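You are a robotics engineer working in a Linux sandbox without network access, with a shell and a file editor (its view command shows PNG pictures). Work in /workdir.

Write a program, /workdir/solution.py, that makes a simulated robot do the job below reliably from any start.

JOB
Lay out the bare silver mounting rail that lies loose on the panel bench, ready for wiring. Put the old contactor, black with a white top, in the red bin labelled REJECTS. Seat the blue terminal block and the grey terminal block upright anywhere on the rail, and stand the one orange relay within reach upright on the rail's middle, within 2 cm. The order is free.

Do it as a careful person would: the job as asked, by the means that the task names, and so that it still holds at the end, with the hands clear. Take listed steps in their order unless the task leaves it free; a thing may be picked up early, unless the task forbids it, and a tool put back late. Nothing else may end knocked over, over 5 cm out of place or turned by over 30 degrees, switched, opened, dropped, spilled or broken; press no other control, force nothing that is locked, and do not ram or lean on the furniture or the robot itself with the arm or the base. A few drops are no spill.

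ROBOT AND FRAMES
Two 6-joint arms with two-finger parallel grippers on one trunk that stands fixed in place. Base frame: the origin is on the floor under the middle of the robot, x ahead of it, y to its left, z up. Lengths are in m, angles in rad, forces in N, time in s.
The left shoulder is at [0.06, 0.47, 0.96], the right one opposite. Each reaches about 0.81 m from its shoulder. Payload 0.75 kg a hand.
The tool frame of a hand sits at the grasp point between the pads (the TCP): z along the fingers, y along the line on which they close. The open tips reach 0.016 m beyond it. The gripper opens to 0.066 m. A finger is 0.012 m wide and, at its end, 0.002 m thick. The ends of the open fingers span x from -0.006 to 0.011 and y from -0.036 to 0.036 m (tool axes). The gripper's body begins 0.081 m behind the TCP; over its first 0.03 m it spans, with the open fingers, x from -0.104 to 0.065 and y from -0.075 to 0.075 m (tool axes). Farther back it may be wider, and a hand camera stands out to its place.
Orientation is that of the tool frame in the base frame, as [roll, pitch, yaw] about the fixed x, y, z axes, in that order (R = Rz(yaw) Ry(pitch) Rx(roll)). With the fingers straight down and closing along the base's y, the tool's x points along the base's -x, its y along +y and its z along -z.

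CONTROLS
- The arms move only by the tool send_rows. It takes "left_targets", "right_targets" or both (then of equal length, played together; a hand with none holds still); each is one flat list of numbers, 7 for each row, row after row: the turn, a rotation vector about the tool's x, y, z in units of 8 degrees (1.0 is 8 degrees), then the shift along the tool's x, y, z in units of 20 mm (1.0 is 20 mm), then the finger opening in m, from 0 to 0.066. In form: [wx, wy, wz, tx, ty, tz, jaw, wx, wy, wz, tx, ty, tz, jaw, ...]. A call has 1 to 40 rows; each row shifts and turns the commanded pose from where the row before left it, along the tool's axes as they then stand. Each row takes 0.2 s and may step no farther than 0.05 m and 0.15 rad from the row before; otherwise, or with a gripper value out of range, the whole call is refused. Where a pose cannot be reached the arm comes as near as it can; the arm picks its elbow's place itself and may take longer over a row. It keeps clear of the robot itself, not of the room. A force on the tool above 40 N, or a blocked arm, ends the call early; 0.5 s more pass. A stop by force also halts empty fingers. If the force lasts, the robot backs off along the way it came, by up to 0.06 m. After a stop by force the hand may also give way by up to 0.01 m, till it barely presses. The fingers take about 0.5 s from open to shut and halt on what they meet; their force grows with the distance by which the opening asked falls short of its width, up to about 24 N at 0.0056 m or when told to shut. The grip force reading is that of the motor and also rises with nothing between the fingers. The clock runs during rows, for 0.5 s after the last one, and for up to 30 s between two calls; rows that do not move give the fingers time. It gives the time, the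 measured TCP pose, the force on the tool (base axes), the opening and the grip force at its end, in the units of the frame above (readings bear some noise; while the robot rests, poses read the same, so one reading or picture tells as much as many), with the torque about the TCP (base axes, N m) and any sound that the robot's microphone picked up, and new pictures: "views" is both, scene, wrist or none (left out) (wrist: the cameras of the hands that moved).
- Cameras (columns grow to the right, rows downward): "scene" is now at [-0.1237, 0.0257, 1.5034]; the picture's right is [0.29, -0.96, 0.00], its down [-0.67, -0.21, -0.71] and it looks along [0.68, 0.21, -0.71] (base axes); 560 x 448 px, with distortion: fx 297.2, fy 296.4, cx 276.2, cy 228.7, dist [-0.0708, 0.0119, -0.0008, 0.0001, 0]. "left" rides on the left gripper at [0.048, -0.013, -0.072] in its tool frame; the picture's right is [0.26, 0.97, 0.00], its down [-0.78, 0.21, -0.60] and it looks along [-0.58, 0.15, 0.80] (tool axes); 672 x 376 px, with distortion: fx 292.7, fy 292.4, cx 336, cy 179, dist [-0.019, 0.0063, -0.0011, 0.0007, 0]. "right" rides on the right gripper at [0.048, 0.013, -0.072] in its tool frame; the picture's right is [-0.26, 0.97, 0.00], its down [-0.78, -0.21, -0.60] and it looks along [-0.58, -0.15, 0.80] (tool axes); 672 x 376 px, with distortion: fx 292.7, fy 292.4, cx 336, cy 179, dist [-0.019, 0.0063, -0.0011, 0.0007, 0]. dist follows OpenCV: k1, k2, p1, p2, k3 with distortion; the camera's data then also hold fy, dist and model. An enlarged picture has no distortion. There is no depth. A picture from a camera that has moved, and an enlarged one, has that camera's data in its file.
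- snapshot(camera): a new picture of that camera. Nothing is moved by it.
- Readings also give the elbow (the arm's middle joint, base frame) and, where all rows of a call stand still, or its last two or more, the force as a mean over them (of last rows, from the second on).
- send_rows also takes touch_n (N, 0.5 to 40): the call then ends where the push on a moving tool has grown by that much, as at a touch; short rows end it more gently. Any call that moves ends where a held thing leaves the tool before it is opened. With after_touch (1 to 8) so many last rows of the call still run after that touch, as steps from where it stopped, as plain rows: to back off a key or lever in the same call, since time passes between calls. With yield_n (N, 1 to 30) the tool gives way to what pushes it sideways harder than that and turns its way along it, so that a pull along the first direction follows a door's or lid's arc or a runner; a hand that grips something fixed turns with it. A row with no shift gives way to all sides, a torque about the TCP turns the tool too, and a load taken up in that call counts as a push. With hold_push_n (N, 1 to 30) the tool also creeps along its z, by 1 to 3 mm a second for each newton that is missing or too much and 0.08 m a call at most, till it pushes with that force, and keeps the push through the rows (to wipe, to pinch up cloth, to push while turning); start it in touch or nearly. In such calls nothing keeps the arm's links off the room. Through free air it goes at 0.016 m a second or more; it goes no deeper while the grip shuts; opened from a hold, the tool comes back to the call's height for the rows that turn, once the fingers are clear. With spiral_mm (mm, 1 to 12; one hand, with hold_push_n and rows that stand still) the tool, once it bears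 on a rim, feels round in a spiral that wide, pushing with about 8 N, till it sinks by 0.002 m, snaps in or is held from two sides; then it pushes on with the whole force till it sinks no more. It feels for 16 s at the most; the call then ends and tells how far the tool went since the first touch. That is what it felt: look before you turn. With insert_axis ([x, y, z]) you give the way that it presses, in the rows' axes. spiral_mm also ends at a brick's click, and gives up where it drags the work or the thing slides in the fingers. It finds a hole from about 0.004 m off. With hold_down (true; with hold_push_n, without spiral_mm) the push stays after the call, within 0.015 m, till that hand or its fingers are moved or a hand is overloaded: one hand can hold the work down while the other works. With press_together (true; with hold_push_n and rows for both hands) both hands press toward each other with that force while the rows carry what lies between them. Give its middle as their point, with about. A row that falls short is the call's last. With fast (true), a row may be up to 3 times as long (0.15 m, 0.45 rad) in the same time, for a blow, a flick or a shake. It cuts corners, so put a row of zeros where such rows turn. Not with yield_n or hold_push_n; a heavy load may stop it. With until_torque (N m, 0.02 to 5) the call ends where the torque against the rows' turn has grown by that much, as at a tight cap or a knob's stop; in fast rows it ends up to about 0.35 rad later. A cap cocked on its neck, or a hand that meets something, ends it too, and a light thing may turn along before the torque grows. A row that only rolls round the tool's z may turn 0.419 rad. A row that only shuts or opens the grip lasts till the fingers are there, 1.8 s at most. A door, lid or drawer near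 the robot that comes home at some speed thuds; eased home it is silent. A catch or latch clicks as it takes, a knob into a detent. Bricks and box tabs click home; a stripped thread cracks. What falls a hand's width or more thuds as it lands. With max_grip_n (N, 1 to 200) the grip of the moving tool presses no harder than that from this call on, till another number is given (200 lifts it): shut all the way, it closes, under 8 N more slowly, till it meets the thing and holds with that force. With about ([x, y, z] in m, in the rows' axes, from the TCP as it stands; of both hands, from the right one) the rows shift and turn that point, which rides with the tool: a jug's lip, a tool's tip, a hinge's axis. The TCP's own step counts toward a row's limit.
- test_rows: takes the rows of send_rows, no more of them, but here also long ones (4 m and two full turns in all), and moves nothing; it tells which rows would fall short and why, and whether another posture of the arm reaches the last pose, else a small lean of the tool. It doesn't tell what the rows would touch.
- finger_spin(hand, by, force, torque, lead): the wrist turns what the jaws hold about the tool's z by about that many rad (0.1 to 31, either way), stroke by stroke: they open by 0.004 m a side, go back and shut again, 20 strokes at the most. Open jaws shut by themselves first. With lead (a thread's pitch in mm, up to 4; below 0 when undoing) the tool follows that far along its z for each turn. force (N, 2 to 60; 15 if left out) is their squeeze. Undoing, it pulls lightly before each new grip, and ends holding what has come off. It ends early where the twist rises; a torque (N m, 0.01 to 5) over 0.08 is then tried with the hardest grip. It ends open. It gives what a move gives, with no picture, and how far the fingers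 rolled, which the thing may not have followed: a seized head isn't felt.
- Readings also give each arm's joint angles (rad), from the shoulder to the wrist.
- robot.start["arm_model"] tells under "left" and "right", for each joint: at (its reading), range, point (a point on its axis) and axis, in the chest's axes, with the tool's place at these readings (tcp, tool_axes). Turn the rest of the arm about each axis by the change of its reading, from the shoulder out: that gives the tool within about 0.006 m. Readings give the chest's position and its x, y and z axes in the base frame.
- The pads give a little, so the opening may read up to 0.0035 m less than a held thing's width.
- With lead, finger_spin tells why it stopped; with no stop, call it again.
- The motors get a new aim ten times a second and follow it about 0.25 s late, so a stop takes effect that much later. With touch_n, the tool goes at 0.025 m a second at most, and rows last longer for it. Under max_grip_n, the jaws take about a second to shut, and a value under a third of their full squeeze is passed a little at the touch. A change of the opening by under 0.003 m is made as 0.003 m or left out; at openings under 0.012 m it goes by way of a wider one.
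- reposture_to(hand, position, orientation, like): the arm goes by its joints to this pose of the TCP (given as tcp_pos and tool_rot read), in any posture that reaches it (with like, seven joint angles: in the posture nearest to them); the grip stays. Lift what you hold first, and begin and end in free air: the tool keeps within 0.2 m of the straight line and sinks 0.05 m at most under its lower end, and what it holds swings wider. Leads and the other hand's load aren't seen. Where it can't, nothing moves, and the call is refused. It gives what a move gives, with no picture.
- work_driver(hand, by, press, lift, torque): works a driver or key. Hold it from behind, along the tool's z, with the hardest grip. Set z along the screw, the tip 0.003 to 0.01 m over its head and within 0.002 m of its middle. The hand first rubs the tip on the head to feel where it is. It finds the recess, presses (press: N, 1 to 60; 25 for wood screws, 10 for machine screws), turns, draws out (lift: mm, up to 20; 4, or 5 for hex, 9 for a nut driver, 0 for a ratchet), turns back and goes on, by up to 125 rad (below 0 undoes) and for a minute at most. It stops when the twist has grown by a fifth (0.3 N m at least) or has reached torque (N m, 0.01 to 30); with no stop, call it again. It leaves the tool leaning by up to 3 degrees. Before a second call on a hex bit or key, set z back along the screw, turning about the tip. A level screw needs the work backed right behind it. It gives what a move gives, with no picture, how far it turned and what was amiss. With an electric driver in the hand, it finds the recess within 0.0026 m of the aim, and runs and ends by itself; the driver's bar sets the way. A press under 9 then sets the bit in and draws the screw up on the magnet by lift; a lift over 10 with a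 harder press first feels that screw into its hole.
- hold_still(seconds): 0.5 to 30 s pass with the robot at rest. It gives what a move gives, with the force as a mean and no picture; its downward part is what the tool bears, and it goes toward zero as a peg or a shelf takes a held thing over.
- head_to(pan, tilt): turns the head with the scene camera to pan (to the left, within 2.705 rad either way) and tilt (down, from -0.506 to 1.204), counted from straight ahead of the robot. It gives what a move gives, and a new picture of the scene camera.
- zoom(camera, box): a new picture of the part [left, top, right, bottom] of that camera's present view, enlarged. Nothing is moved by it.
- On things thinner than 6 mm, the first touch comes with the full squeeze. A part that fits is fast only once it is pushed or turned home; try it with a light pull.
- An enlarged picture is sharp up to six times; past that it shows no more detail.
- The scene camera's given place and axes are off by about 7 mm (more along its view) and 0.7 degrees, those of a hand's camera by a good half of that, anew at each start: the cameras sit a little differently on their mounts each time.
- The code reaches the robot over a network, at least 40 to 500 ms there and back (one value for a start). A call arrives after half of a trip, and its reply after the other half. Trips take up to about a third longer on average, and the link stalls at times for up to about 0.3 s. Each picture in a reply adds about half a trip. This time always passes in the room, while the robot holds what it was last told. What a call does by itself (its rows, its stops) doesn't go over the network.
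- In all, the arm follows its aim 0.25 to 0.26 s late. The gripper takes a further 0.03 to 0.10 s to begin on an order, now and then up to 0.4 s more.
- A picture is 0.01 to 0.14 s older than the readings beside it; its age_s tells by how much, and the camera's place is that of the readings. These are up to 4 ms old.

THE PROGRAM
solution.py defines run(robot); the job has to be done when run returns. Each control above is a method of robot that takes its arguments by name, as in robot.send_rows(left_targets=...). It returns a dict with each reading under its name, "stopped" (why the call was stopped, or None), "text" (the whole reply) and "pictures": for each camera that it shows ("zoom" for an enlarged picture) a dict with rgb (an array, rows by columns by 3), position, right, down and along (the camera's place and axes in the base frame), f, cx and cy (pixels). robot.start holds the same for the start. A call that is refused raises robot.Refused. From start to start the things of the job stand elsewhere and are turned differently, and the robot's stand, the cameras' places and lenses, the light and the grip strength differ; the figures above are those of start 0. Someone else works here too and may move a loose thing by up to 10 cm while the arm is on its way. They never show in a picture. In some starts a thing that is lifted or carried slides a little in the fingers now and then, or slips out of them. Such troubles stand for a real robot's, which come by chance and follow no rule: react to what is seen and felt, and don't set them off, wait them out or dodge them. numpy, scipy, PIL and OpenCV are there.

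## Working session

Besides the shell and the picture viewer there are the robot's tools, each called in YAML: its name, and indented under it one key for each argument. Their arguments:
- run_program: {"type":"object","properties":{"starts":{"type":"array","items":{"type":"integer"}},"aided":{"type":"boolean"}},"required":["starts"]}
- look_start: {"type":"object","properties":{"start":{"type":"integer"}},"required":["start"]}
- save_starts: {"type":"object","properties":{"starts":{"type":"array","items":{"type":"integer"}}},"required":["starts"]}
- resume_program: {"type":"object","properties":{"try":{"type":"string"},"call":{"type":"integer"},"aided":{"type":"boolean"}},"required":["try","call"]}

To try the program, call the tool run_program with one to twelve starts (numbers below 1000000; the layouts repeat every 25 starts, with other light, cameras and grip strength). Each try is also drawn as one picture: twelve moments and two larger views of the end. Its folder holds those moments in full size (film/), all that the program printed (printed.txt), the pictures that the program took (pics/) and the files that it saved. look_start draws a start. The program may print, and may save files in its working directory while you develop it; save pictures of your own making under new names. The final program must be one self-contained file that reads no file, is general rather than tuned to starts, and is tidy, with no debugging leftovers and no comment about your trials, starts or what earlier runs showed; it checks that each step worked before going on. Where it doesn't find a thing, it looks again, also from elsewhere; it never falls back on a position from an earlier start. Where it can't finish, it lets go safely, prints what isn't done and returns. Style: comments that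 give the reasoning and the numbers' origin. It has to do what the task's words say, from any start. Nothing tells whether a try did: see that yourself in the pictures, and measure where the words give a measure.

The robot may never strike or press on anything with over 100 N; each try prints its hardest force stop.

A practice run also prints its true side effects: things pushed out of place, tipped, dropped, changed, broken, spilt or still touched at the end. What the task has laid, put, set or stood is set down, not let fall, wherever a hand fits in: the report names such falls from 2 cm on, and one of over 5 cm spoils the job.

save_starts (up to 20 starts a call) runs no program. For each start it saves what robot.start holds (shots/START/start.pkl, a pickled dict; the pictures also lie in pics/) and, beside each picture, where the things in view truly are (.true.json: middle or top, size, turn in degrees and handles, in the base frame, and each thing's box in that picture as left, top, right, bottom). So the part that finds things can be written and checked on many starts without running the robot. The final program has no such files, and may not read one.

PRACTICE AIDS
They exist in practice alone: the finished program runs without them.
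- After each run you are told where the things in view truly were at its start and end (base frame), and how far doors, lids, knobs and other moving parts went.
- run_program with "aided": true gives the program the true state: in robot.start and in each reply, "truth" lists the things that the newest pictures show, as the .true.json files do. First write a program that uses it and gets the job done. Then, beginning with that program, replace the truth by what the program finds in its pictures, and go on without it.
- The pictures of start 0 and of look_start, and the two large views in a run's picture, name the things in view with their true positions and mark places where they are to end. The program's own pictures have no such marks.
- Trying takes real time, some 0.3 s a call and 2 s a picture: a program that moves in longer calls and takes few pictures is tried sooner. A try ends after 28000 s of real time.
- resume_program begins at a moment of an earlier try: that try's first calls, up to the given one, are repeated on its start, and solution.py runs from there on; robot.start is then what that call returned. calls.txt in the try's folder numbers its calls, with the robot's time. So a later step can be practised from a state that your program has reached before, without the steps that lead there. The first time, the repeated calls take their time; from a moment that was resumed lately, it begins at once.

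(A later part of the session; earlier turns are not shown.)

```bash
cd /workdir; ls; wc -l src/*.py; cat src/4_hand.py
```

```text
dev
pics
runs
shots
solution.py
src
start0
  217 src/1_shapes.py
  384 src/2_vision.py
  207 src/3_bench.py
  459 src/4_hand.py
  202 src/5_plan.py
  163 src/6_job.py
 1632 total


# ---------------------------------------------------------------- arms and hands

UPPER_ARM, FOREARM, WRIST_TO_TCP = 0.306, 0.300, 0.2       # from the robot's arm model
FULL_REACH = 0.6         # shoulder to wrist, just short of a straight elbow
OPEN = 0.066
NARROWEST_HOLD = 0.009   # fingers that read less hold nothing: the thinnest part is 16 mm
CARRY_STEP, FREE_STEP, FINE_STEP = 0.02, 0.03, 0.008        # longest shift in one row
HIGH = 1.08              # at this height the hand passes over everything, however it leans
FEWEST_POINTS = 14       # of outline (one every 4 pixels), for a thing to serve as a landmark
TRAVEL_GAP = 0.035       # kept from all things on the way; more than the map's and arms' errors

# The soft joints stick: each moves only while its command leads it by enough. For the arm's swing,
# shoulder and elbow, these are first guesses of the leads at which they move backward and forward;
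# every move measures them anew. The shoulder bears most, and its band spans 30 mm at the tool.
BREAKAWAY = np.array([[-0.003, -0.028, -0.008], [0.003, 0.01, 0.008]])
WIDEST_BAND = np.array([0.014, 0.07, 0.026])
MOST_LEAD = np.array([0.04, 0.11, 0.05])
TAKE_UP = np.array([0.006, 0.014, 0.008])       # change of lead in one row; fits the row's 0.05 m
SAG = {"contactor": np.array([0, 0.018, 0.007])}            # under its 4 N; the other parts weigh little
STRETCHED = 1.05         # elbow angle (wrist 0.525 m out) below which friction alone may read over 30 N


class Trouble(Exception):
    """A step did not go as planned."""


class Slipped(Trouble):
    """The held thing has left the fingers."""


def skin(xs, ys, zs):
    """Points on the surface of a box, at most 18 mm apart."""
    grid = np.array(box(*(np.linspace(low, high, int((high - low) / 0.018) + 2) for low, high in (xs, ys, zs))))
    return grid[((grid == grid.min(0)) | (grid == grid.max(0))).any(1)]


# The gripper in the tool frame, from the given spans and from pictures of it: housing, side bracket,
# wrist, and the camera (wide enough for either hand's).
HAND_BODY = np.concatenate([
    skin(both(0.025), both(0.08), (-0.11, -0.075)),
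    skin((-0.115, -0.06), both(0.025), (-0.145, -0.095)),
    skin((-0.06, 0.025), both(0.03), (-0.17, -0.12)),
    skin((0.042, 0.066), both(0.025), (-0.092, -0.068))])


def hand_gaps(tools, opening, obstacles):
    """For a stack of tool poses, the least room about the fingers and about the gripper's body."""
    fingers = carry(tools, np.concatenate([
        np.linspace(*solid.reshape(2, -1, 3)[:, :4], 3).reshape(-1, 3) for solid in finger_shape(opening).solids]))
    body = carry(tools, HAND_BODY)
    # Height is known best, so fingertips may come closer to the bench than to a thing. The body's
    # points are sparse and its size is less sure, hence its 8 mm of allowance.
    return (np.minimum(obstacles.gap(fingers), 3 * (fingers[..., 2] - BENCH_Z - 0.0015)).min(1),
            np.minimum(obstacles.gap(body), body[..., 2] - BENCH_Z).min(1) - 0.008)


def backed(tools, distance):
    """Tool poses drawn back along the fingers."""
    return tools @ pose_of((0, 0, -distance))


def along(path, places):
    """Poses at fractional indices of a path."""
    index = np.minimum(places.astype(int), len(path) - 2)
    hops, shares = inv(path[index]) @ path[index + 1], (places - index)[:, None]
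    hops[:, :3, :3], hops[:, :3, 3] = turn(shares * turn_vector(hops)), shares * hops[:, :3, 3]
    return path[index] @ hops


def spread(lengths, shares):
    """The fractional indices at which a path with hops of these lengths has run these shares."""
    marks = np.concatenate([[0], np.cumsum(lengths + 1e-9)])
    return np.interp(shares * marks[-1], marks, np.arange(len(marks)))


def paced(path, step):
    """Poses a row apart along a path, from its start on, setting off and arriving gently."""
    hops = inv(path[:-1]) @ path[1:]
    # A turn of 0.11 rad counts as one step, which keeps within the 0.15 rad allowed.
    lengths = np.maximum(norm(hops[:, :3, 3], axis=1) / step, norm(turn_vector(hops), axis=1) / 0.11)
    count = int(lengths.sum()) + 3
    speeds = np.minimum(np.minimum(np.arange(count + 1), count + 1 - np.arange(count + 1)) / 3, 1)
    return along(path, spread(lengths, np.cumsum(speeds) / speeds.sum()))


class Hand:
    """One arm. Its poses are those of the real hand in the bench's map, not the readings."""

    def __init__(self, robot, side, bench):
        self.robot, self.side, self.bench = robot, side, bench
        self.shoulder = SHOULDERS[side]
        sign = np.sign(self.shoulder[1])
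        # Parked, the arm is out of the scene camera's way; the gate leads there round the shoulder.
        self.gate = pose_of((0.38, 0.47 * sign, 1.14), FINGERS_DOWN)
        self.parking = pose_of((0.2, 0.77 * sign, 1.14), tool_axes(65 * DEG * sign, 0))
        self.error = np.eye(4)       # from reading to map, in axes that turn with the arm
        self.opening = OPEN
        self.held = None             # name of the thing in the fingers
        self.grip = None             # its pose in the tool frame
        self.breakaway = BREAKAWAY.copy()
        self.note(robot.start)
        self.command = self.reading  # the pose last asked for
        self.mount = inv(self.reading) @ View(robot.start["pictures"][side]).pose

    def note(self, reply):
        self.reading = pose_of(reply[f"{self.side}_tcp_pos"],
                               Rotation.from_euler("xyz", reply[f"{self.side}_tool_rot"]).as_matrix())
        self.width = reply[f"{self.side}_width"]

    # ------------------------------------------------------------ readings, map and reach

    def arm_frames(self, tools):
        """Frames at the TCP whose x points away from the shoulder; the arm's sag is steady in them."""
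        outward = np.arctan2(tools[..., 1, 3] - self.shoulder[1], tools[..., 0, 3] - self.shoulder[0])
        frames = tools.copy()
        frames[..., :3, :3] = turn(outward[..., None] * UP)
        return frames

    @property
    def pose(self):
        frame = self.arm_frames(self.reading)
        return frame @ self.error @ inv(frame) @ self.reading

    def readings_for(self, tools):
        """The inverse of pose. The frames depend on the answer, so it takes a few rounds."""
        readings = tools
        for _ in range(3):
            frames = self.arm_frames(readings)
            readings = frames @ inv(self.error) @ inv(frames) @ tools
        return readings

    def wrist_of(self, tools):
        """From the shoulder to the wrist, as the readings will have it."""
        return backed(self.readings_for(tools), WRIST_TO_TCP)[..., :3, 3] - self.shoulder

    def within_reach(self, tools):
        """The poses, each drawn level toward the shoulder as far as it takes to reach it."""
        wrist = self.wrist_of(tools)
        most = np.sqrt(np.maximum(FULL_REACH ** 2 - wrist[..., 2:] ** 2, 0))
        tools = tools.copy()
        tools[..., :2, 3] -= wrist[..., :2] * np.maximum(1 - most / norm(wrist[..., :2], axis=-1, keepdims=True), 0)
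        return tools

    def arm_angles(self, readings):
        """Swing to the left, and downward pitch of shoulder and elbow, for poses as they are read."""
        x, y, z = np.moveaxis(backed(readings, WRIST_TO_TCP)[..., :3, 3] - self.shoulder, -1, 0)
        cosine = (x * x + y * y + z * z - UPPER_ARM ** 2 - FOREARM ** 2) / (2 * UPPER_ARM * FOREARM)
        elbow = np.arccos(np.clip(cosine, -1, 1))
        rise = np.arctan2(z, np.hypot(x, y)) + np.arctan2(FOREARM * np.sin(elbow), UPPER_ARM + FOREARM * np.cos(elbow))
        return np.stack([np.arctan2(y, x), -rise, elbow], -1)

    def forearm(self, swing, shoulder, elbow):
        """The frame at the wrist whose x lies along the forearm."""
        return (pose_of(self.shoulder, turn(swing * UP) @ turn((0, shoulder, 0)))
                @ pose_of((UPPER_ARM, 0, 0), turn((0, elbow, 0))) @ pose_of((FOREARM, 0, 0)))

    def wrist_angles(self, tools):
        """Roll, bend and spin of the wrist for a stack of poses."""
        readings = self.readings_for(tools)
        swing, shoulder, elbow = self.arm_angles(readings).T
        forearms = Rotation.from_euler("ZY", np.column_stack([swing, shoulder + elbow]))
        return (forearms.inv() * Rotation.from_matrix(readings[:, :3, :3] @ turn((0, -np.pi / 2, 0)))).as_euler("XYX").T

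    def wrist_allows(self, tools):
        """Whether each pose is short of the joints' ends (3.05 and 2.2 rad) and of a straight wrist."""
        roll, bend, spin = np.abs(self.wrist_angles(tools))
        return (roll < 2.2) & (bend > 0.2) & (bend < 2.13) & (spin < 2.9)

    def glide(self, start, end):
        """Close poses from start to end, within reach and never through the wrist's dead angle.

        Where the wrist cannot swing the leaning hand round, the fingers point more nearly down midway.
        """
        ends = np.array([start, end])
        angles = Rotation.from_matrix(ends[:, :3, :3] @ FINGERS_DOWN).as_euler("ZYX") * (1, -1, 1)
        about = self.arm_angles(ends)[:, 0] - self.wrist_angles(ends)[2]
        angles[:, 0] = about + wrap(angles[:, 0] - about)
        count = int(max(norm((end - start)[:3, 3]) / 0.01, np.abs(angles[1] - angles[0]).max() / 0.05)) + 2
        midway = np.minimum(3 * (0.5 - np.abs(np.linspace(-0.5, 0.5, count))), 1)
        paths = []
        for easing in (0, 0.5, 1):
            eased = np.linspace(*angles, count) * (1 - easing * midway[:, None] * (0, 1, 1))
            paths.append(self.within_reach(np.array([pose_of(place, tool_axes(*three)) for place, three in
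                                                     zip(np.linspace(*ends[:, :3, 3], count), eased)])))
            if self.wrist_allows(paths[-1]).all() or not self.wrist_allows(ends).all():
                break
        return paths[-1]

    def stairs(self, path, rise):
        """Split a path of readings into legs that the stretched arm can follow.

        When shoulder and elbow move in opposite senses, their friction adds up in the force reading,
        and a nearly straight arm magnifies it past the 40 N at which moves stop. So there they take
        turns, the one that lifts going first: the hand strays upward only, by rise at the most.
        """
        angles = self.arm_angles(path)
        _, shoulder, elbow = np.diff(angles, axis=0).T
        stretched = np.flatnonzero(np.minimum(angles[:-1, 2], angles[1:, 2]) < STRETCHED)
        if np.abs(elbow * (shoulder * elbow < 0))[stretched].sum() < 0.005:
            return [path]
        first, last = stretched[0], stretched[-1] + 1
        lifts = (FOREARM * np.maximum(np.abs(elbow), 2 * np.abs(shoulder)))[first:last]
        count, half = int(lifts.sum() / rise) + 1, max(last - first, 4)
        legs = [path[:first + 1]]
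        for stair in range(count):
            piece = along(path, first + spread(lifts, np.linspace(stair, stair + 1, 2 * half + 1) / count))
            angles = self.arm_angles(piece)
            change = angles[-1, 1:] - angles[0, 1:]
            angles[:, 1:] = angles[0, 1:] + change * np.clip(np.linspace(0, 2, len(piece))[:, None] - (change > 0), 0, 1)
            piece[:, :3, 3] = [self.forearm(*three)[:3, 3] for three in angles] + WRIST_TO_TCP * piece[:, :3, 2]
            legs += [piece[:half + 1], piece[half:]]
        return [leg for leg in legs + [path[last:]] if len(leg) > 1]

    def led(self, reading, lead):
        """The pose with swing, shoulder and elbow turned on by lead."""
        angles = self.arm_angles(reading)
        return self.forearm(*angles + lead) @ inv(self.forearm(*angles)) @ reading

    @property
    def lead(self):
        return wrap(self.arm_angles(self.command) - self.arm_angles(self.reading))

    # ------------------------------------------------------------ moving

    def send(self, commands, **options):
        """Play commanded poses, one a row; returns the last reply."""
        for first in range(0, len(commands), 40):              # the most rows in a call
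            poses = np.array([self.command, *commands[first:first + 40]])
            hops = inv(poses[:-1]) @ poses[1:]
            rows = np.column_stack([turn_vector(hops) / (8 * DEG), hops[:, :3, 3] / 0.02, [self.opening] * len(hops)])
            try:
                reply = self.robot.send_rows(**{f"{self.side}_targets": rows.ravel().tolist()}, **options)
            except self.robot.Refused as refusal:
                raise Trouble(f"the {self.side} arm refused a move ({refusal})") from refusal
            self.note(reply)
            # A row out of reach ends the call too. The joints' give accounts for 0.07 m at the most.
            cut_short = (reply["stopped"] or "out of reach" in reply["text"]
                         or norm((poses[-1] - self.reading)[:3, 3]) > 0.09)
            self.command = self.reading if cut_short else poses[-1]
            if self.held and self.width < NARROWEST_HOLD:
                raise Slipped(f"the {self.held} slipped out")
            if cut_short:
                raise Trouble(f"the {self.side} arm stopped short ({reply['stopped'] or 'out of reach'})")
        return reply

    def follow(self, legs, step, touching=False):
        """Go along legs of close readings, leading each joint by what it takes to move it its way."""
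        lead = wanted = self.lead
        wrist_lead = inv(self.led(self.reading, lead)) @ self.command       # small, and simply kept
        commands, joints = [], np.arange(3)
        last_ways, turned_at = np.zeros(3), np.full(3, np.inf)
        for leg in legs:
            poses = paced(leg, step)
            angles = self.arm_angles(poses)
            for index, pose in enumerate(poses):
                ahead = angles[index:] - angles[index]
                ahead[np.abs(ahead) < 0.0015] = 0              # under a millimetre is no reason to reverse
                ways = np.sign(ahead[(ahead != 0).argmax(0), joints])
                wanted = np.where(ways, self.breakaway[(ways > 0).astype(int), joints], wanted)
                if angles[index, 2] < STRETCHED and ways[1] != ways[2]:
                    # The joint that waits rests in the middle of its band, where no friction shows.
                    idle = 2 if abs(ahead[:, 1]).max() > abs(ahead[:, 2]).max() else 1
                    ways[idle], wanted[idle] = 0, self.breakaway[:, idle].mean()
                turned_at = np.where(ways * last_ways < 0, angles[index], turned_at)
                last_ways = np.where(ways, ways, last_ways)
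                while True:
                    lead = lead + np.clip(wanted - lead, -TAKE_UP, TAKE_UP)
                    commands.append(self.led(pose, lead) @ wrist_lead)
                    # At a leg's ends the hand waits for the whole take-up.
                    if 0 < index < len(poses) - 1 or np.allclose(lead, wanted):
                        break
        reply = self.send(commands)
        if not touching:
            self.learn(last_ways, self.lead - lead, np.abs(angles[-1] - turned_at))
        return reply

    def learn(self, ways, misses, runs):
        """Correct the breakaway leads by what each joint missed its last run by."""
        # After a short last run, a joint may be ahead merely because it trailed in the run before.
        for joint in np.flatnonzero((ways != 0) & (ways * misses > -runs)):
            edges, way = self.breakaway[:, joint], int(ways[joint] > 0)
            edges[way] += misses[joint]
            edges[1 - way] = edges[way] - ways[joint] * np.clip(edges[1] - edges[0], 0, WIDEST_BAND[joint])
        self.breakaway = np.clip(self.breakaway, -MOST_LEAD, MOST_LEAD)

    def go(self, *poses, step=None, touching=False):
        step = step or (CARRY_STEP if self.held else FREE_STEP)
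        stops = [self.pose, *poses]
        paths = [self.readings_for(self.glide(a, b)) for a, b in zip(stops, stops[1:])
                 if a is stops[0] or not np.allclose(a, b)]
        paths[0][0] = self.reading
        return self.follow([leg for path in paths for leg in self.stairs(path, 1.5 * step)], step, touching)

    def is_at(self, pose, slack):
        """Whether the hand is within slack (along the base's x, y, z) and 2 degrees of a pose."""
        return norm((self.pose - pose)[:3, 3] / slack) < 1 and angle_between(self.pose, pose) < 2 * DEG

    def home_in(self, pose, slack):
        """Go to a pose and make up for what the soft joints miss it by: 2 mm a move, at best."""
        for _ in range(4):
            if self.is_at(pose, slack):
                break
            # Once the wrist is right, it is left alone.
            right = angle_between(self.pose, pose) < 1.5 * DEG
            self.go(pose_of(pose[:3, 3], self.pose[:3, :3]) if right else pose, step=FINE_STEP)

    def gaps(self, tools, obstacles):
        """The least room about the hand and what it holds, for a stack of poses."""
        gaps = np.minimum(*hand_gaps(tools, round(self.width, 3), obstacles))
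        if self.held:
            load = carry(tools @ self.grip, SHAPES[self.held].frame)
            gaps = np.minimum(gaps, np.minimum(obstacles.gap(load), load[..., 2] - BENCH_Z).min(1))
        return gaps

    def lifted_clear(self, pose, gap):
        """The pose, raised till there is this much room about the hand."""
        poses = self.within_reach(np.array([shifted(pose, rise * UP) for rise in np.arange(0, 0.2, 0.005)]))
        return poses[np.argmax(np.minimum(self.gaps(poses, self.bench.obstacles()), gap))]

    def travel(self, pose):
        """Up, across and down to a pose, no higher than it takes to keep clear."""
        obstacles, start = self.bench.obstacles(), self.pose
        ends = np.array([start, pose])
        end_gaps = self.gaps(ends, obstacles)
        for height in np.arange(ends[:, 2, 3].min(), 1.16, 0.01):
            over = [shifted(end, max(height - end[2, 3], 0) * UP) for end in ends]
            across = self.glide(*over)
            # Near either end the room may shrink to what there is at that end.
            wanted = end_gaps + 0.4 * norm(across[:, None, :3, 3] - ends[:, :3, 3], axis=2) - 0.003
            if (self.gaps(across, obstacles) >= np.minimum(wanted.min(1), TRAVEL_GAP)).all():
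                break
        else:
            over = [shifted(end, max(1.16 - end[2, 3], 0) * UP) for end in ends]
        self.go(*over, pose)

    def withdraw(self):
        """Back out along the fingers and upward, till the readings show that it has happened."""
        start = self.pose
        for _ in range(3):
            self.go(shifted(backed(start, 0.01 if self.held else 0.035), 0.02 * UP), step=FINE_STEP)
            if (self.pose - start)[2, 3] > 0.016:
                break

    def is_parked(self):
        return norm((self.reading - self.parking)[:3, 3]) < 0.08

    def come_out(self, pose):
        """Travel to a pose over the bench; from the parking place, by the gate and from above."""
        if self.is_parked():
            self.go(self.gate, shifted(pose, max(HIGH - pose[2, 3], 0) * UP), pose)
        else:
            self.travel(pose)

    def park(self):
        if not self.is_parked():
            start = self.pose
            by_gate = [self.gate] if abs(start[1, 3]) < 0.55 or start[2, 3] < HIGH else []
            self.go(shifted(start, max(HIGH - start[2, 3], 0) * UP), *by_gate, self.parking)

    def hold(self, name, grip=None):
        """Note what is in the fingers from now on (None for nothing)."""
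        self.breakaway = self.breakaway + SAG.get(self.held, 0) - SAG.get(name, 0)
        self.held, self.grip = name, grip

    def set_fingers(self, opening):
        self.opening = opening
        self.send([self.command] * 4)

    # ------------------------------------------------------------ seeing

    def picture(self):
        """A new picture of the hand camera, with the camera's pose in the tool frame."""
        view = View(self.send([self.command], views="wrist")["pictures"][self.side], close=True)
        view.pose = self.mount
        return view

    def calibrate(self):
        """The camera sits some millimetres off its given place: find it by the open fingers."""
        view = self.picture()
        fingers = [(finger_shape(round(self.width, 4)), np.eye(4))]
        fit(view, fingers, {"camera": free_play(0.004, 0.001)}, (30, 20, 10, 6, 3))
        if agreement(view, fingers, 0)[0] > LIKELY:
            self.mount = view.pose

    def find_grip(self, view):
        """Fit the held thing in the tool frame, since it may have slid; returns the agreement."""
        to_tool = inv(self.pose)
        others = [(finger_shape(round(self.width, 4)), np.eye(4))]
        others += [(shape, to_tool @ pose) for shape, pose in things_of(self.bench.poses)]
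        # Flat between the pads, it can shift along them and swing about their axis, but little else.
        play = np.array([0.006, 0.002, 0.006, 0.02, 0.15, 0.02])
        best = refine(view, self.held, self.grip, others, play, (14, 8, 5, 3, 3))
        if best[0] < 0.9:
            for swing in np.array([0, 12, -12, 24, -24, 40, -40]) * DEG:
                guess = pose_of(axes=turn((0, swing, 0))) @ self.grip
                things = [(SHAPES[self.held], guess)] + others
                line = outline(view, things, 0)
                if line is not None:
                    guess = fit(view, things, {0: play}, (), [0], shift=best_shift(view, line, 60, 3)[0])[0][1]
                    found = refine(view, self.held, guess, others, play, (20, 12, 8, 5, 3, 3))
                    best = found if found[0] > best[0] + 0.05 else best
        if best[0] > LIKELY - 0.1:
            self.grip = best[1]
        return best[0]

    def look(self, focus=None, far=False, strict=False):
        """Find the hand in the map by its camera, chiefly by the focus; tells whether that worked.

        From afar the estimate may be off by 40 mm and 6 degrees (the errors of the scene camera and
        of the arm together); after a first look, by a few millimetres. It is trouble if the focus is
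        not where the map has it, or, when strict, any other thing near it. With no focus in view,
        the thing that shows best stands in for it.
        """
        view = self.picture()
        if self.held:
            self.find_grip(view)
        names, guess = list(self.bench.poses), self.pose
        first = things_of(self.bench.poses) + [(finger_shape(round(self.width, 4)), guess)]
        if self.held:
            first.append((SHAPES[self.held], guess @ self.grip))
        riding, pivot = range(len(names), len(first)), guess[:3, 3]
        view.pose = guess @ self.mount
        lines = [outline(view, first, k) for k in range(len(names))]
        counts = {name: len(line.points) for name, line in zip(names, lines) if line}
        if max(counts.values(), default=0) < FEWEST_POINTS:
            return False
        chief = names.index(focus if counts.get(focus, 0) >= FEWEST_POINTS else max(counts, key=counts.get))
        depth = np.median(view.project(carry(first[chief][1], lines[chief].points))[1])
        radius = int(view.focal[0] * (0.045 if far else 0.015) / depth)
        shifts = [None]
        shifts.insert(0 if far else 1, best_shift(view, lines[chief], radius, 2 + radius // 40)[0])
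        camera_play = {"camera": free_play(0.012, 0.04) if far else free_play(0.004, 0.012)}
        play = {**camera_play, **{k: level_play(0.002, 0.03) for k in range(len(names))}}
        fits = []
        for shift in shifts:
            view.pose, things = guess @ self.mount, first
            if shift is not None:
                things = fit(view, things, camera_play, (12,), [chief], riding, pivot, shift)
            things = fit(view, things, play, (20, 12, 8, 5, 3, 3)[0 if far else 1:], None, riding, pivot)
            matches = {name: agreement(view, things, k) for k, name in enumerate(names)}
            scores = {name: score for name, (score, count) in matches.items()
                      if count >= (FEWEST_POINTS // 2 if name == names[chief] else 2 * FEWEST_POINTS)}
            fits.append((scores.get(names[chief], 0) + np.mean([*scores.values()] or [0]), scores, things, view.pose))
            if fits[-1][0] > 2 * SURE:
                break
        _, scores, things, view.pose = max(fits, key=lambda found: found[0])
        if scores.get(names[chief], 0) < LIKELY:
            if names[chief] == focus:
                raise Trouble(f"the {focus} is not where it was")
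            return False
        for name, score in scores.items():
            if strict and score < 0.3 and norm(self.bench.poses[name][:3, 3] - pivot) < 0.25:
                raise Trouble(f"the {name} is not where it was")
        frame = self.arm_frames(self.reading)
        self.error = inv(frame) @ view.pose @ inv(self.mount) @ inv(self.reading) @ frame
        self.bench.poses.update({name: things[names.index(name)][1] for name in scores if scores[name] > LIKELY})
        return True
```

```bash
cd /workdir; cat src/6_job.py
```

```text
# ---------------------------------------------------------------- the job

MOST_MOVES = 24          # four things take four to seven; the rest is for mishaps
HOVER = 0.012            # the last look before setting down is from this high
PRESS = 0.003            # aimed this far past a touch, the soft arm bears on it with about 1 N
OVER_ALL = 0.11          # above the bench: over the tallest thing, wherever that may have been put


class Job:
    def __init__(self, robot):
        self.bench = Bench(robot)
        self.hands = [Hand(robot, side, self.bench) for side in SHOULDERS]
        self.failed = {name: [] for name in BASES}       # the tool poses of takes that went wrong

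    def planner(self, name, pose):
        return Planner(name, pose, self.bench, self.hands)

    def take(self, name, hand, grasp):
        """Close in on a thing in three steps, looking after each; grip it and lift it clear."""
        def target():
            tool = tool_at(self.bench.poses[name], grasp)
            if norm(hand.within_reach(tool) - tool) > 0.004:
                raise Trouble(f"the {name} is farther than it seemed")
            return tool

        hand.opening = opening_for(grasp)
        # Drawn back and toward the camera's side, the hand has the thing in the picture's middle.
        hand.come_out(hand.lifted_clear(target() @ pose_of((0.025, 0, -0.09)), 0.04))
        if not hand.look(name, far=True, strict=not self.failed[name]):
            raise Trouble(f"the {name} does not show in the hand's camera")
        hand.travel(backed(target(), 0.045))
        hand.look(name)
        hand.home_in(backed(target(), 0.03), 0.003)
        hand.look(name)
        for _ in range(3):
            hand.home_in(target(), 0.0025)
            hand.look(name)
            if hand.is_at(target(), 0.0035):
                break
        hand.set_fingers(0)
        # The pads give, so the opening reads up to 3.5 mm less than the width.
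        if not -0.005 < hand.width - grasp.width < 0.003:
            hand.set_fingers(opening_for(grasp))
            raise Trouble(f"the fingers did not close squarely on the {name}")
        hand.hold(name, inv(grasp.tool))
        del self.bench.poses[name]
        hand.withdraw()
        hand.find_grip(hand.picture())

    def set_down(self, hand, move, strict=False):
        """Bring the held thing over its goal, line it up by sight and lower it till it bears."""
        name, planned_grip = hand.held, hand.grip
        relative = inv(self.bench.poses[move.base]) @ move.goal if move.base else move.goal

        def target(height):
            goal = self.bench.poses[move.base] @ relative if move.base else relative
            if np.isfinite(move.cost) and angle_between(hand.grip, planned_grip) > 8 * DEG and np.isinf(station_costs(
                    hand, name, goal[None], [Grasp(inv(hand.grip), hand.width)], self.bench.obstacles())).all():
                raise Trouble(f"the {name} has slid too far in the fingers")
            return shifted(goal @ inv(hand.grip), height * UP)

        far = target(0.05) if move.base == "bin" else backed(target(0), 0.05)
        hand.travel(hand.lifted_clear(far, 0.025))
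        seen = hand.look(move.base, far=True, strict=strict)
        hand.travel(target(2 * HOVER))
        seen |= hand.look(move.base, far=not seen)
        if move.base and not seen:
            raise Trouble(f"the {move.base} does not show in the hand's camera")
        # The relay is no wider than the rail, so 5 mm aside it would miss one of the flanges.
        aside = 0.003 if name == "relay" and move.base else 0.006
        slack = np.array([aside, aside, 0.006])
        for _ in range(4):
            hand.home_in(target(HOVER), 0.75 * slack)
            hand.look(move.base)
            if hand.is_at(target(HOVER), slack):
                self.lower(hand, target, move.base)
                if not move.base or abs(carry(inv(self.bench.poses[move.base]), (hand.pose @ hand.grip)[:3, 3])[1]
                                        - relative[1, 3]) < aside:
                    return
        raise Trouble(f"the {name} could not be lined up")

    def lower(self, hand, target, base):
        """Lower the held thing till it bears; target(height) is the tool's pose that much above.

        The joints' friction drowns so light a touch in the force reading. So the thing is down when
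        the camera shows no gap, or when the hand twice fails to follow.
        """
        halts, gap = 0, HOVER
        for _ in range(10):
            aim = target(min(gap, 0) - PRESS * (1 + halts))
            hand.go(aim, step=0.004, touching=True)
            halts = halts + 1 if (hand.pose - aim)[2, 3] > PRESS * (0.7 + halts) else 0
            seen = hand.look(base)
            gap = (hand.pose - target(0))[2, 3]
            if (seen and base and gap < 0.002) or halts == 2:
                break
        if base and gap > 0.006:
            raise Trouble(f"the {hand.held} does not go down")

    def deliver(self, hand, origin):
        """Set the held thing down. After trouble, step back, see what has changed and plan anew."""
        planner = self.planner(hand.held, origin)
        for attempt in range(3):
            try:
                return self.set_down(hand, planner.in_hand(hand), strict=attempt == 0)
            except Slipped:
                raise
            except Trouble as trouble:
                print(f"Trying again, as {trouble}.")
            ends = hand.pose, origin @ inv(hand.grip)
            hand.go(*(shifted(end, max(BENCH_Z + OVER_ALL - lowest_of(hand.held, end @ hand.grip), 0) * UP)
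                      for end in ends))
            self.bench.glance()
            hand.find_grip(hand.picture())
            planner = self.planner(hand.held, origin)
        self.set_down(hand, planner.back(hand))

    def let_go(self, hand):
        """Open the fingers, and note where the thing should now be for the survey to check."""
        name, pose = hand.held, hand.pose @ hand.grip
        hand.hold(None)
        place = middle_of(name, pose)[:2]
        self.bench.poses[name] = resting(name, levelled(pose), *place, self.bench.level_under(name, pose))
        hand.set_fingers(min(hand.width + FINGER_ROOM, OPEN))

    def move(self, name, move):
        hand, origin = move.hand, self.bench.poses[name]
        try:
            self.take(name, hand, move.grasp)
            self.deliver(hand, origin)
        except Trouble as trouble:
            print(f"Looking again, as {trouble}.")
            self.failed[name].append(tool_at(origin, move.grasp))
        if hand.held:
            self.let_go(hand)
        hand.withdraw()
        hand.park()

    def next_move(self):
        for name in BASES:
            if name in self.bench.poses and BASES[name] in self.bench.poses and not self.bench.is_done(name):
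                move = self.planner(name, self.bench.poses[name]).from_bench(self.failed[name])
                if move.hand:
                    return name, move
        return None, None

    def do(self):
        for hand in self.hands:
            hand.park()
            hand.calibrate()
        self.bench.aim()
        for _ in range(MOST_MOVES):
            self.bench.survey()
            name, move = self.next_move()
            if not name:
                break
            self.move(name, move)


def run(robot):
    Job(robot).do()
```

```bash
cd /workdir; cat src/3_bench.py src/5_plan.py
```

```text
# ---------------------------------------------------------------- the map of the bench

SHOULDERS = {"left": np.array([0.06, 0.47, 0.96]), "right": np.array([0.06, -0.47, 0.96])}
HEAD_TILT = 0.8          # looks at the bench 0.5 m ahead
CLUTTER_HEIGHT = 0.04    # taken for whatever else lies on the mat (tools, a cable gland, a base plate)

# A grid of places on the bench's plane, and those that an arm's 0.81 m could get to.
CELL = 0.003
GRID = np.stack(np.meshgrid(np.arange(0.1, 1.0, CELL), np.arange(-1.0, 1.1, CELL), BENCH_Z,
                            indexing="ij"), -1)[:, :, 0]
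IN_REACH = np.min([norm(GRID - shoulder, axis=2) for shoulder in SHOULDERS.values()], axis=0) < 0.81


def cells_of(points):
    """Grid rows and columns of points, ready for indexing."""
    return tuple(np.clip(np.rint((points[..., k] - GRID[0, 0, k]) / CELL), 0, GRID.shape[k] - 1).astype(np.int32)
                 for k in (0, 1))


def hull_cells(points):
    """The cells within the convex hull of points, seen from above."""
    mask = np.zeros(GRID.shape[:2], np.uint8)
    cv2.fillConvexPoly(mask, cv2.convexHull(np.column_stack(cells_of(points)[::-1])), 1)
    return mask > 0


def distance_to(mask):
    return CELL * cv2.distanceTransform(1 - mask.astype(np.uint8), cv2.DIST_L2, 5)


def mat_cells(view):
    """The cells where the picture shows bare mat, and all of the bench's top that lies between them."""
    pixels, depth = view.project(GRID)
    bare = (depth > 0) & view.shows(pixels) & (view.paint_at(TEAL, pixels) > 0.5)
    count, labels, stats, _ = cv2.connectedComponentsWithStats((distance_to(~bare) > CELL).astype(np.uint8))
    if count < 2:
        return bare, np.zeros_like(bare)
    return bare, hull_cells(GRID[labels == 1 + stats[1:, cv2.CC_STAT_AREA].argmax()])


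class Obstacles:
    """What stands on the bench, taken as columns from the bench up to each solid's top."""

    def __init__(self, poses, clutter):
        layers = {BENCH_Z + CLUTTER_HEIGHT: clutter}
        for name, pose in poses.items():
            for solid in SHAPES[name].solids:
                corners = carry(pose, solid)
                top = np.ceil(corners[:, 2].max() / 0.002) * 0.002
                layers[top] = hull_cells(corners) | layers.get(top, False)
        self.layers = [(top, distance_to(mask)) for top, mask in layers.items() if mask.any()]

    def gap(self, points, above=0.0):
        """Each point's distance to the nearest column that reaches higher than above; 0.1 at most."""
        cells, heights = cells_of(points), points[..., 2].astype(np.float32)
        squares = np.full(heights.shape, 0.01, np.float32)
        for top, distances in self.layers:
            if top > above:
                squares = np.minimum(squares, distances[cells] ** 2 + np.maximum(heights - np.float32(top), 0) ** 2)
        return np.sqrt(squares)


class Bench:
    """Where the things are, as the scene camera sees them. A thing in a hand is not in the map."""

    def __init__(self, robot):
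        self.robot = robot
        self.poses = {}
        self.pan = robot.start["head pan, tilt"][0]
        self.top = np.zeros(GRID.shape[:2], bool)
        self.clutter = np.zeros(GRID.shape[:2], bool)
        self.scene = None

    def obstacles(self, without=None):
        return Obstacles(self.others(without), self.clutter)

    def others(self, name):
        return {other: pose for other, pose in self.poses.items() if other != name}

    def turn_head(self, pan):
        self.scene = View(self.robot.head_to(pan=float(pan), tilt=HEAD_TILT)["pictures"]["scene"])

    def aim(self):
        """Find the bench's top and face the part of it that is within reach."""
        for pan in (self.pan, 0.7, -0.7):
            self.turn_head(pan)
            self.top |= mat_cells(self.scene)[1]
            if (self.top & IN_REACH).sum() * CELL ** 2 > 0.1:
                break
        if not (self.top & IN_REACH).any():
            return False
        middle = GRID[self.top & IN_REACH].mean(0) - self.scene.pose[:3, 3]
        self.pan = np.arctan2(middle[1], middle[0])
        self.turn_head(self.pan)
        self.top = hull_cells(GRID[self.top | mat_cells(self.scene)[1]])
        return True

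    def enlarged(self, points):
        """A new scene picture, enlarged to the part that shows these points."""
        pixels = np.clip(self.scene.project(points)[0], 0, self.scene.size)
        low, high = np.maximum(pixels.min(0) - 8, 0), np.minimum(pixels.max(0) + 8, self.scene.size)
        return View(self.robot.zoom(camera="scene", box=[int(v) for v in (*low, *high)])["pictures"]["zoom"])

    def overview(self):
        places = GRID[self.top & IN_REACH]
        return self.enlarged(np.concatenate([places, places + 0.08 * UP]))

    def level_under(self, name, pose):
        """The height of what a thing at this place must be resting on."""
        if name in ("bin", "rail"):
            return BENCH_Z
        if "bin" in self.poses:
            x, y, _ = carry(inv(self.poses["bin"]), middle_of(name, pose))
            if abs(x) < 0.07 and abs(y) < 0.08:
                return BENCH_Z + BIN_FLOOR
        if "rail" in self.poses:
            x, y, _ = carry(inv(self.poses["rail"]) @ pose, SHAPES[name].frame).T
            if ((np.abs(x) < 0.097) & (np.abs(y) < 0.013)).any() or (y.min() < 0 < y.max() and abs(x.mean()) < 0.1):
                return BENCH_Z + RAIL_TOP
        return BENCH_Z

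    def settle(self, view, name, pose):
        """Fit a thing near this pose, resting on whatever lies there; returns (score, pose)."""
        others = things_of(self.others(name))
        score, pose = refine(view, name, pose, others)
        rise = self.level_under(name, pose) - lowest_of(name, pose)
        if abs(rise) > 0.001:
            # Slide it along the line of sight, which leaves its picture as it is.
            middle = middle_of(name, pose)
            place = view.at_height(view.project(middle)[0], middle[2] + rise)
            score, pose = refine(view, name, shifted(pose, place - middle), others)
        return score, pose

    def seek(self, view, name, around=None):
        """Search the bench within reach, or only near a place; returns (score, pose)."""
        region = IN_REACH & (distance_to(self.top) < 0.012)
        if around is not None:
            region &= norm(GRID - around, axis=2) < 0.2
        score, pose = search(view, name, things_of(self.others(name)), lambda places: region[cells_of(places)])
        return (score, pose) if pose is None else self.settle(view, name, pose)

    def update(self, view, names, anywhere=True, least=LIKELY):
        """Find the named things in a picture: where they were, else nearby, else anywhere."""
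        scores, sought_among = {}, {}
        for _ in range(2):         # twice, as a half hidden thing matches only once its screen is known
            for name in names:
                if scores.get(name, 0) > SURE:
                    self.poses[name] = self.settle(view, name, self.poses[name])[1]
                    continue
                last = self.poses.get(name)
                best = (0.0, None) if last is None else self.settle(view, name, last)
                if best[0] < SURE and sought_among.get(name) != set(self.others(name)):
                    sought_among[name] = set(self.others(name))
                    if last is not None:
                        nearby = self.seek(view, name, last[:3, 3])
                        best = nearby if nearby[0] > best[0] + 0.05 else best
                    if best[0] < LIKELY and anywhere:
                        best = max(best, self.seek(view, name), key=lambda found: found[0])
                scores[name] = best[0]
                if best[0] > least:
                    self.poses[name] = best[1]
        return scores

    def glance(self):
        """Bring the map up to date with an arm in the picture: what it hides stays as it was."""
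        return self.update(self.overview(), list(self.poses), anywhere=False, least=SURE)

    def survey(self):
        """Map the bench, with the arms out of the picture."""
        view = self.overview()
        scores = self.update(view, list(SHAPES))
        for name in [name for name in self.poses if scores[name] < SURE]:
            # A weak match gets a second chance, enlarged further.
            around = middle_of(name, self.poses[name]) + np.array(box(*[both(SHAPES[name].radius + 0.04)] * 2, [0]))
            scores[name] = max(scores[name], self.update(self.enlarged(around), [name], anywhere=False)[name])
            if scores[name] <= LIKELY:
                del self.poses[name]
        self.find_clutter(view)
        return scores

    def missing(self):
        return [name for name in SHAPES if name not in self.poses]

    def find_clutter(self, view):
        """Clutter is what is neither mat nor a known thing, and over 12 mm wide (unlike scratches)."""
        bare, top = mat_cells(view)
        known = ~top
        for name, pose in self.poses.items():
            known |= hull_cells(view.at_height(view.project(carry(pose, SHAPES[name].corners))[0], BENCH_Z))
        unknown = ~bare & (distance_to(known) > 0.008)
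        self.clutter = unknown & (distance_to(distance_to(~unknown) > 0.007) < 0.01)

    def is_done(self, name):
        """Whether a part is where the job wants it, with some room to spare."""
        if name not in self.poses or BASES[name] not in self.poses:
            return False
        pose = inv(self.poses[BASES[name]]) @ self.poses[name]
        x, y, _ = np.abs(middle_of(name, pose))
        if name == "contactor":
            return x < 0.055 and y < 0.065 and lowest_of(name, pose) < 0.015
        if lean_of(pose) > 10 * DEG or pose[2, 3] < RAIL_TOP / 2:
            return False
        if name == "relay":
            return x < 0.014 and y < 0.008
        return x < 0.091 and y < 0.012 and abs(pose[0, 0]) < np.sin(30 * DEG)


# ---------------------------------------------------------------- planning
# A cost of about 1 is a slight drawback; inf rules a choice out.

PAD_X = 0.003            # the pads' middle, along the tool's x
FINGER_ROOM = 0.024      # the fingers open this much wider than the thing
BY_WAY_COST = 14         # for setting a thing down on the way and taking it anew
MAX_LEAN = 66 * DEG      # of the fingers, from straight down; the camera's clearance often allows less

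# tool: its pose in the thing's frame. skew: how far the closing fingers are to turn the thing first.
Grasp = namedtuple("Grasp", "tool width cost skew", defaults=(0, 0))

# Where a part can be gripped: the axis along which the fingers close, the point between them, the
# width there, and a cost. A block's ends leave only 5 mm of room a side; its top and shoulders
# give a little more reach. The contactor hangs best from high up, unless it lies on its side.
BLOCK_GRIPS = [(1, (0, 0, 0.025), 0.016, 0), (0, (0, 0, 0.016), 0.056, 5), (1, (0, 0, 0.034), 0.016, 2),
               (1, (0.015, 0, 0.029), 0.016, 4), (1, (-0.015, 0, 0.029), 0.016, 4)]
GRIPS = {
    "blue block": BLOCK_GRIPS, "grey block": BLOCK_GRIPS,
    "relay": [(axis, (0, 0, height), 0.035, cost) for axis in (0, 1) for height, cost in ((0.03, 0), (0.04, 2))],
    "contactor": [(0, (0, 0, 0.058), 0.044, 0), (1, (0, 0, 0.066), 0.041, 1), (0, (0, 0, 0.038), 0.044, 1)],
}


@lru_cache(maxsize=None)
def grasps_for(name):
    """Each grip from all round its axis, and with the pads' middle or (costlier) their very tips."""
    grasps = []
    for axis, point, width, cost in GRIPS[name]:
        # Only something thin turns readily between closing fingers.
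        skews = (0, 15, -15, 30, -30) if width < 0.02 and point[0] == 0 else (0,)
        for heading in np.array([0, np.pi]) + (np.pi / 2 if axis == 0 else 0):
            for tilt in np.arange(-180, 180, 7.5) * DEG:
                for depth, extra in ((0.006, 0), (0.010, 2), (0.014, 8)):
                    tool = pose_of(point, tool_axes(heading, tilt)) @ pose_of((-PAD_X, 0, -depth))
                    grasps += [Grasp(tool, width, cost + extra + abs(skew) / 4, skew * DEG) for skew in skews]
    return grasps


def tool_at(pose, grasp):
    """The tool's pose for taking a thing that stands at pose."""
    return pose_of(pose[:3, 3], turn(grasp.skew * UP) @ pose[:3, :3]) @ grasp.tool


def opening_for(grasp):
    return min(grasp.width + FINGER_ROOM + 0.03 * abs(grasp.skew), OPEN)


def crowding(gap, least, ample):
    return np.where(gap < least, np.inf, 8 * ramp(gap, ample, least) ** 2)


def station_costs(hand, name, poses, grasps, obstacles, taking=False):
    """The cost of having the thing in each grasp (columns) at each of its poses (rows)."""
    if taking:
        tools = np.array([tool_at(pose, grasp) for pose in poses for grasp in grasps])
    else:
        tools = (poses[:, None] @ np.array([grasp.tool for grasp in grasps])).reshape(-1, 4, 4)
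    station, which = np.divmod(np.arange(len(tools)), len(grasps))
    costs = np.full(len(tools), np.inf)
    live = np.flatnonzero((lean_of(tools @ pose_of(axes=FINGERS_DOWN)) < MAX_LEAN) & (np.abs(tools[:, 2, 1]) < 0.35))
    if not len(live):
        return costs.reshape(len(poses), -1)
    tools = tools[live]
    # The arm must also reach the pose from which it comes down: into the bin, from over its wall.
    levels = carry(poses, SHAPES[name].corners)[..., 2].min(1)
    above = backed(tools, 0.015)
    above[:, 2, 3] += np.where(np.abs(levels - BENCH_Z - BIN_FLOOR) < 0.001, 0.075, 0.02)[station[live]]
    reach = np.maximum(norm(hand.wrist_of(tools), axis=1), norm(hand.wrist_of(above), axis=1))
    roll, bend, spin = np.abs(hand.wrist_angles(tools))
    high = tools.copy()
    high[:, 2, 3] = HIGH
    awkward = (bend < 0.35) | (roll > 1.6) | (spin > 2.7) | ~hand.wrist_allows(hand.within_reach(high))
    middles = carry(poses, SHAPES[name].middle[None])[station[live], 0]
    cost = (np.where(reach > FULL_REACH, np.inf, 9 * ramp(reach, 0.53, FULL_REACH) ** 2)
            + np.where(awkward, np.inf, 0.5 * spin)
            + 3 * (lean_of(tools @ pose_of(axes=FINGERS_DOWN)) / MAX_LEAN) ** 2
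            + 60 * norm((middles - carry(tools, [(PAD_X, 0, 0.006)])[:, 0])[:, :2], axis=1))    # it would swing
    openings = np.array([opening_for(grasp) for grasp in grasps])[which[live]]
    for opening in np.unique(openings):
        chosen = np.flatnonzero((openings == opening) & np.isfinite(cost))
        for part in np.array_split(chosen, len(chosen) // 1000 + 1) if len(chosen) else ():
            fingers, body = np.min([hand_gaps(backed(tools[part], back), opening, obstacles)
                                    for back in (0, 0.02, 0.04)], axis=0)
            cost[part] += crowding(fingers, 0.003, 0.018) + crowding(body, 0.002, 0.03)
    costs[live] = cost
    return costs.reshape(len(poses), -1)


def room_costs(name, poses, obstacles, least, ample):
    """The cost of how near the thing itself comes to others at each pose."""
    points = carry(poses, SHAPES[name].frame)
    return crowding(obstacles.gap(points, above=points[..., 2].min() + 0.003).min(1), least, ample)


def goals_for(name, bench, axes, obstacles):
    """The poses in which the job wants a thing (now lying with these axes), and their costs."""
    if name == "contactor":
        rests = [(UPRIGHT, 0)] + ([(axes, 4)] if axes[2, 2] < 0.5 else [])
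        choices = [
            (resting(name, turn(yaw * UP) @ rest, x, y, BIN_FLOOR), cost)
            for rest, cost in rests for yaw in np.arange(0, 360, 15) * DEG
            for x in np.linspace(-0.032, 0.032, 5) for y in np.linspace(-0.04, 0.04, 5)]
    elif name == "relay":
        choices = [(pose_of(RAIL_TOP * UP, turn(quarter * np.pi / 2 * UP)), 0) for quarter in range(4)]
    else:
        # Blocks stand across the rail, as they are wired, between the relay's place and an end.
        choices = [
            (pose_of((side * along, 0, RAIL_TOP), turn(facing * np.pi / 2 * UP)), cost)
            for along, cost in ((0.05, 4), (0.06, 1), (0.07, 0), (0.078, 1.5))
            for side in (1, -1) for facing in (1, -1)]
    poses = bench.poses[BASES[name]] @ np.array([pose for pose, _ in choices])
    costs = np.array([cost for _, cost in choices]) + room_costs(name, poses, obstacles, 0.008, 0.025)
    return poses[np.isfinite(costs)], costs[np.isfinite(costs)]


def spots_for(name, bench, axes, obstacles):
    """Poses on free mat, well in from the bench's edge, and their costs. An upended thing is laid flat."""
    free = (distance_to(~bench.top) > 0.05) & IN_REACH & (obstacles.gap(GRID) > 0.045)
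    rests = [(UPRIGHT, 0)] + ([(rest.axes, 10) for rest in RESTS[name][1:-1]] if axes[2, 2] < 0.5 else [])
    choices = [(resting(name, turn(yaw * UP) @ rest, x, y), cost) for x, y, _ in GRID[::12, ::12][free[::12, ::12]]
               for rest, cost in rests for yaw in np.arange(0, 360, 20) * DEG]
    if not choices:
        return np.zeros((0, 4, 4)), np.zeros(0)
    poses = np.array([pose for pose, _ in choices])
    costs = np.array([cost for _, cost in choices]) + room_costs(name, poses, obstacles, 0.02, 0.05)
    return poses[np.isfinite(costs)], costs[np.isfinite(costs)]


Move = namedtuple("Move", "cost hand grasp goal base")     # base: the bin or rail, None for a spot


class Planner:
    """Chooses how to move one thing from where it is: straight to a goal, or to a spot on the way."""

    def __init__(self, name, pose, bench, hands):
        self.name, self.pose, self.bench, self.hands = name, pose, bench, hands
        self.obstacles = bench.obstacles(without=name)
        self.grasps = grasps_for(name)
        self.goals = goals_for(name, bench, levelled(pose), self.obstacles)

    def costs(self, hand, poses, grasps, taking=False):
        return station_costs(hand, self.name, poses, grasps, self.obstacles, taking)

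    def best_of(self, starts, poses, pose_costs, base=None):
        """The cheapest move to one of the poses; starts lists (hand, grasps, their costs so far)."""
        best = Move(np.inf, None, None, None, None)
        ways = 4 * norm((poses - self.pose)[:, :2, 3], axis=1)
        for hand, grasps, so_far in starts:
            if len(grasps) and len(poses):
                total = self.costs(hand, poses, grasps) + so_far + (pose_costs + ways)[:, None]
                row, column = np.unravel_index(total.argmin(), total.shape)
                if total[row, column] < best.cost:
                    best = Move(total[row, column], hand, grasps[column], poses[row], base)
        return best

    def onward_costs(self, spots):
        """For each spot, the cost of the best move from there to a goal."""
        goals, goal_costs = self.goals
        if not len(goals):
            return np.full(len(spots), 60.0)
        # With no such move, a spot nearer to the goal is still some gain.
        onward = 60 + 40 * norm(spots[:, :2, 3] - goals[:, :2, 3].mean(0), axis=1)
        plain = [grasp for grasp in self.grasps if grasp.cost <= 5 and not grasp.skew]
        for hand in self.hands:
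            ends = (self.costs(hand, goals, plain) + goal_costs[:, None]).min(0) + [grasp.cost for grasp in plain]
            good = [k for k in np.argsort(ends)[:12] if np.isfinite(ends[k])]
            if good:
                from_spots = self.costs(hand, spots, [plain[k] for k in good])
                onward = np.minimum(onward, (from_spots + ends[good]).min(1))
        return onward

    def choose(self, starts):
        direct = self.best_of(starts, *self.goals, BASES[self.name])
        if direct.cost < BY_WAY_COST + 8:
            return direct
        spots, costs = spots_for(self.name, self.bench, levelled(self.pose), self.obstacles)
        if not len(spots):
            return direct
        by_way = self.best_of(starts, spots, costs + BY_WAY_COST + self.onward_costs(spots))
        return by_way if by_way.cost < direct.cost else direct

    def from_bench(self, failed=()):
        """The best move with any hand and grasp; tool poses like those that failed cost more."""
        starts = []
        for hand in self.hands:
            costs = self.costs(hand, self.pose[None], self.grasps, taking=True)[0]
            for k in np.flatnonzero(np.isfinite(costs)):
                costs[k] += self.grasps[k].cost + 3 * sum(
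                    angle_between(tool_at(self.pose, self.grasps[k]), tool) < 25 * DEG for tool in failed)
            good = [k for k in np.argsort(costs)[:60] if np.isfinite(costs[k])]
            starts.append((hand, [self.grasps[k] for k in good], costs[good]))
        return self.choose(starts)

    def in_hand(self, hand):
        """The best move for a thing as the hand now holds it; with none, back to where it was."""
        move = self.choose([(hand, [Grasp(inv(hand.grip), hand.width)], 0)])
        return move if move.hand else self.back(hand)

    def back(self, hand):
        return Move(np.inf, hand, Grasp(inv(hand.grip), hand.width), self.pose, None)
```

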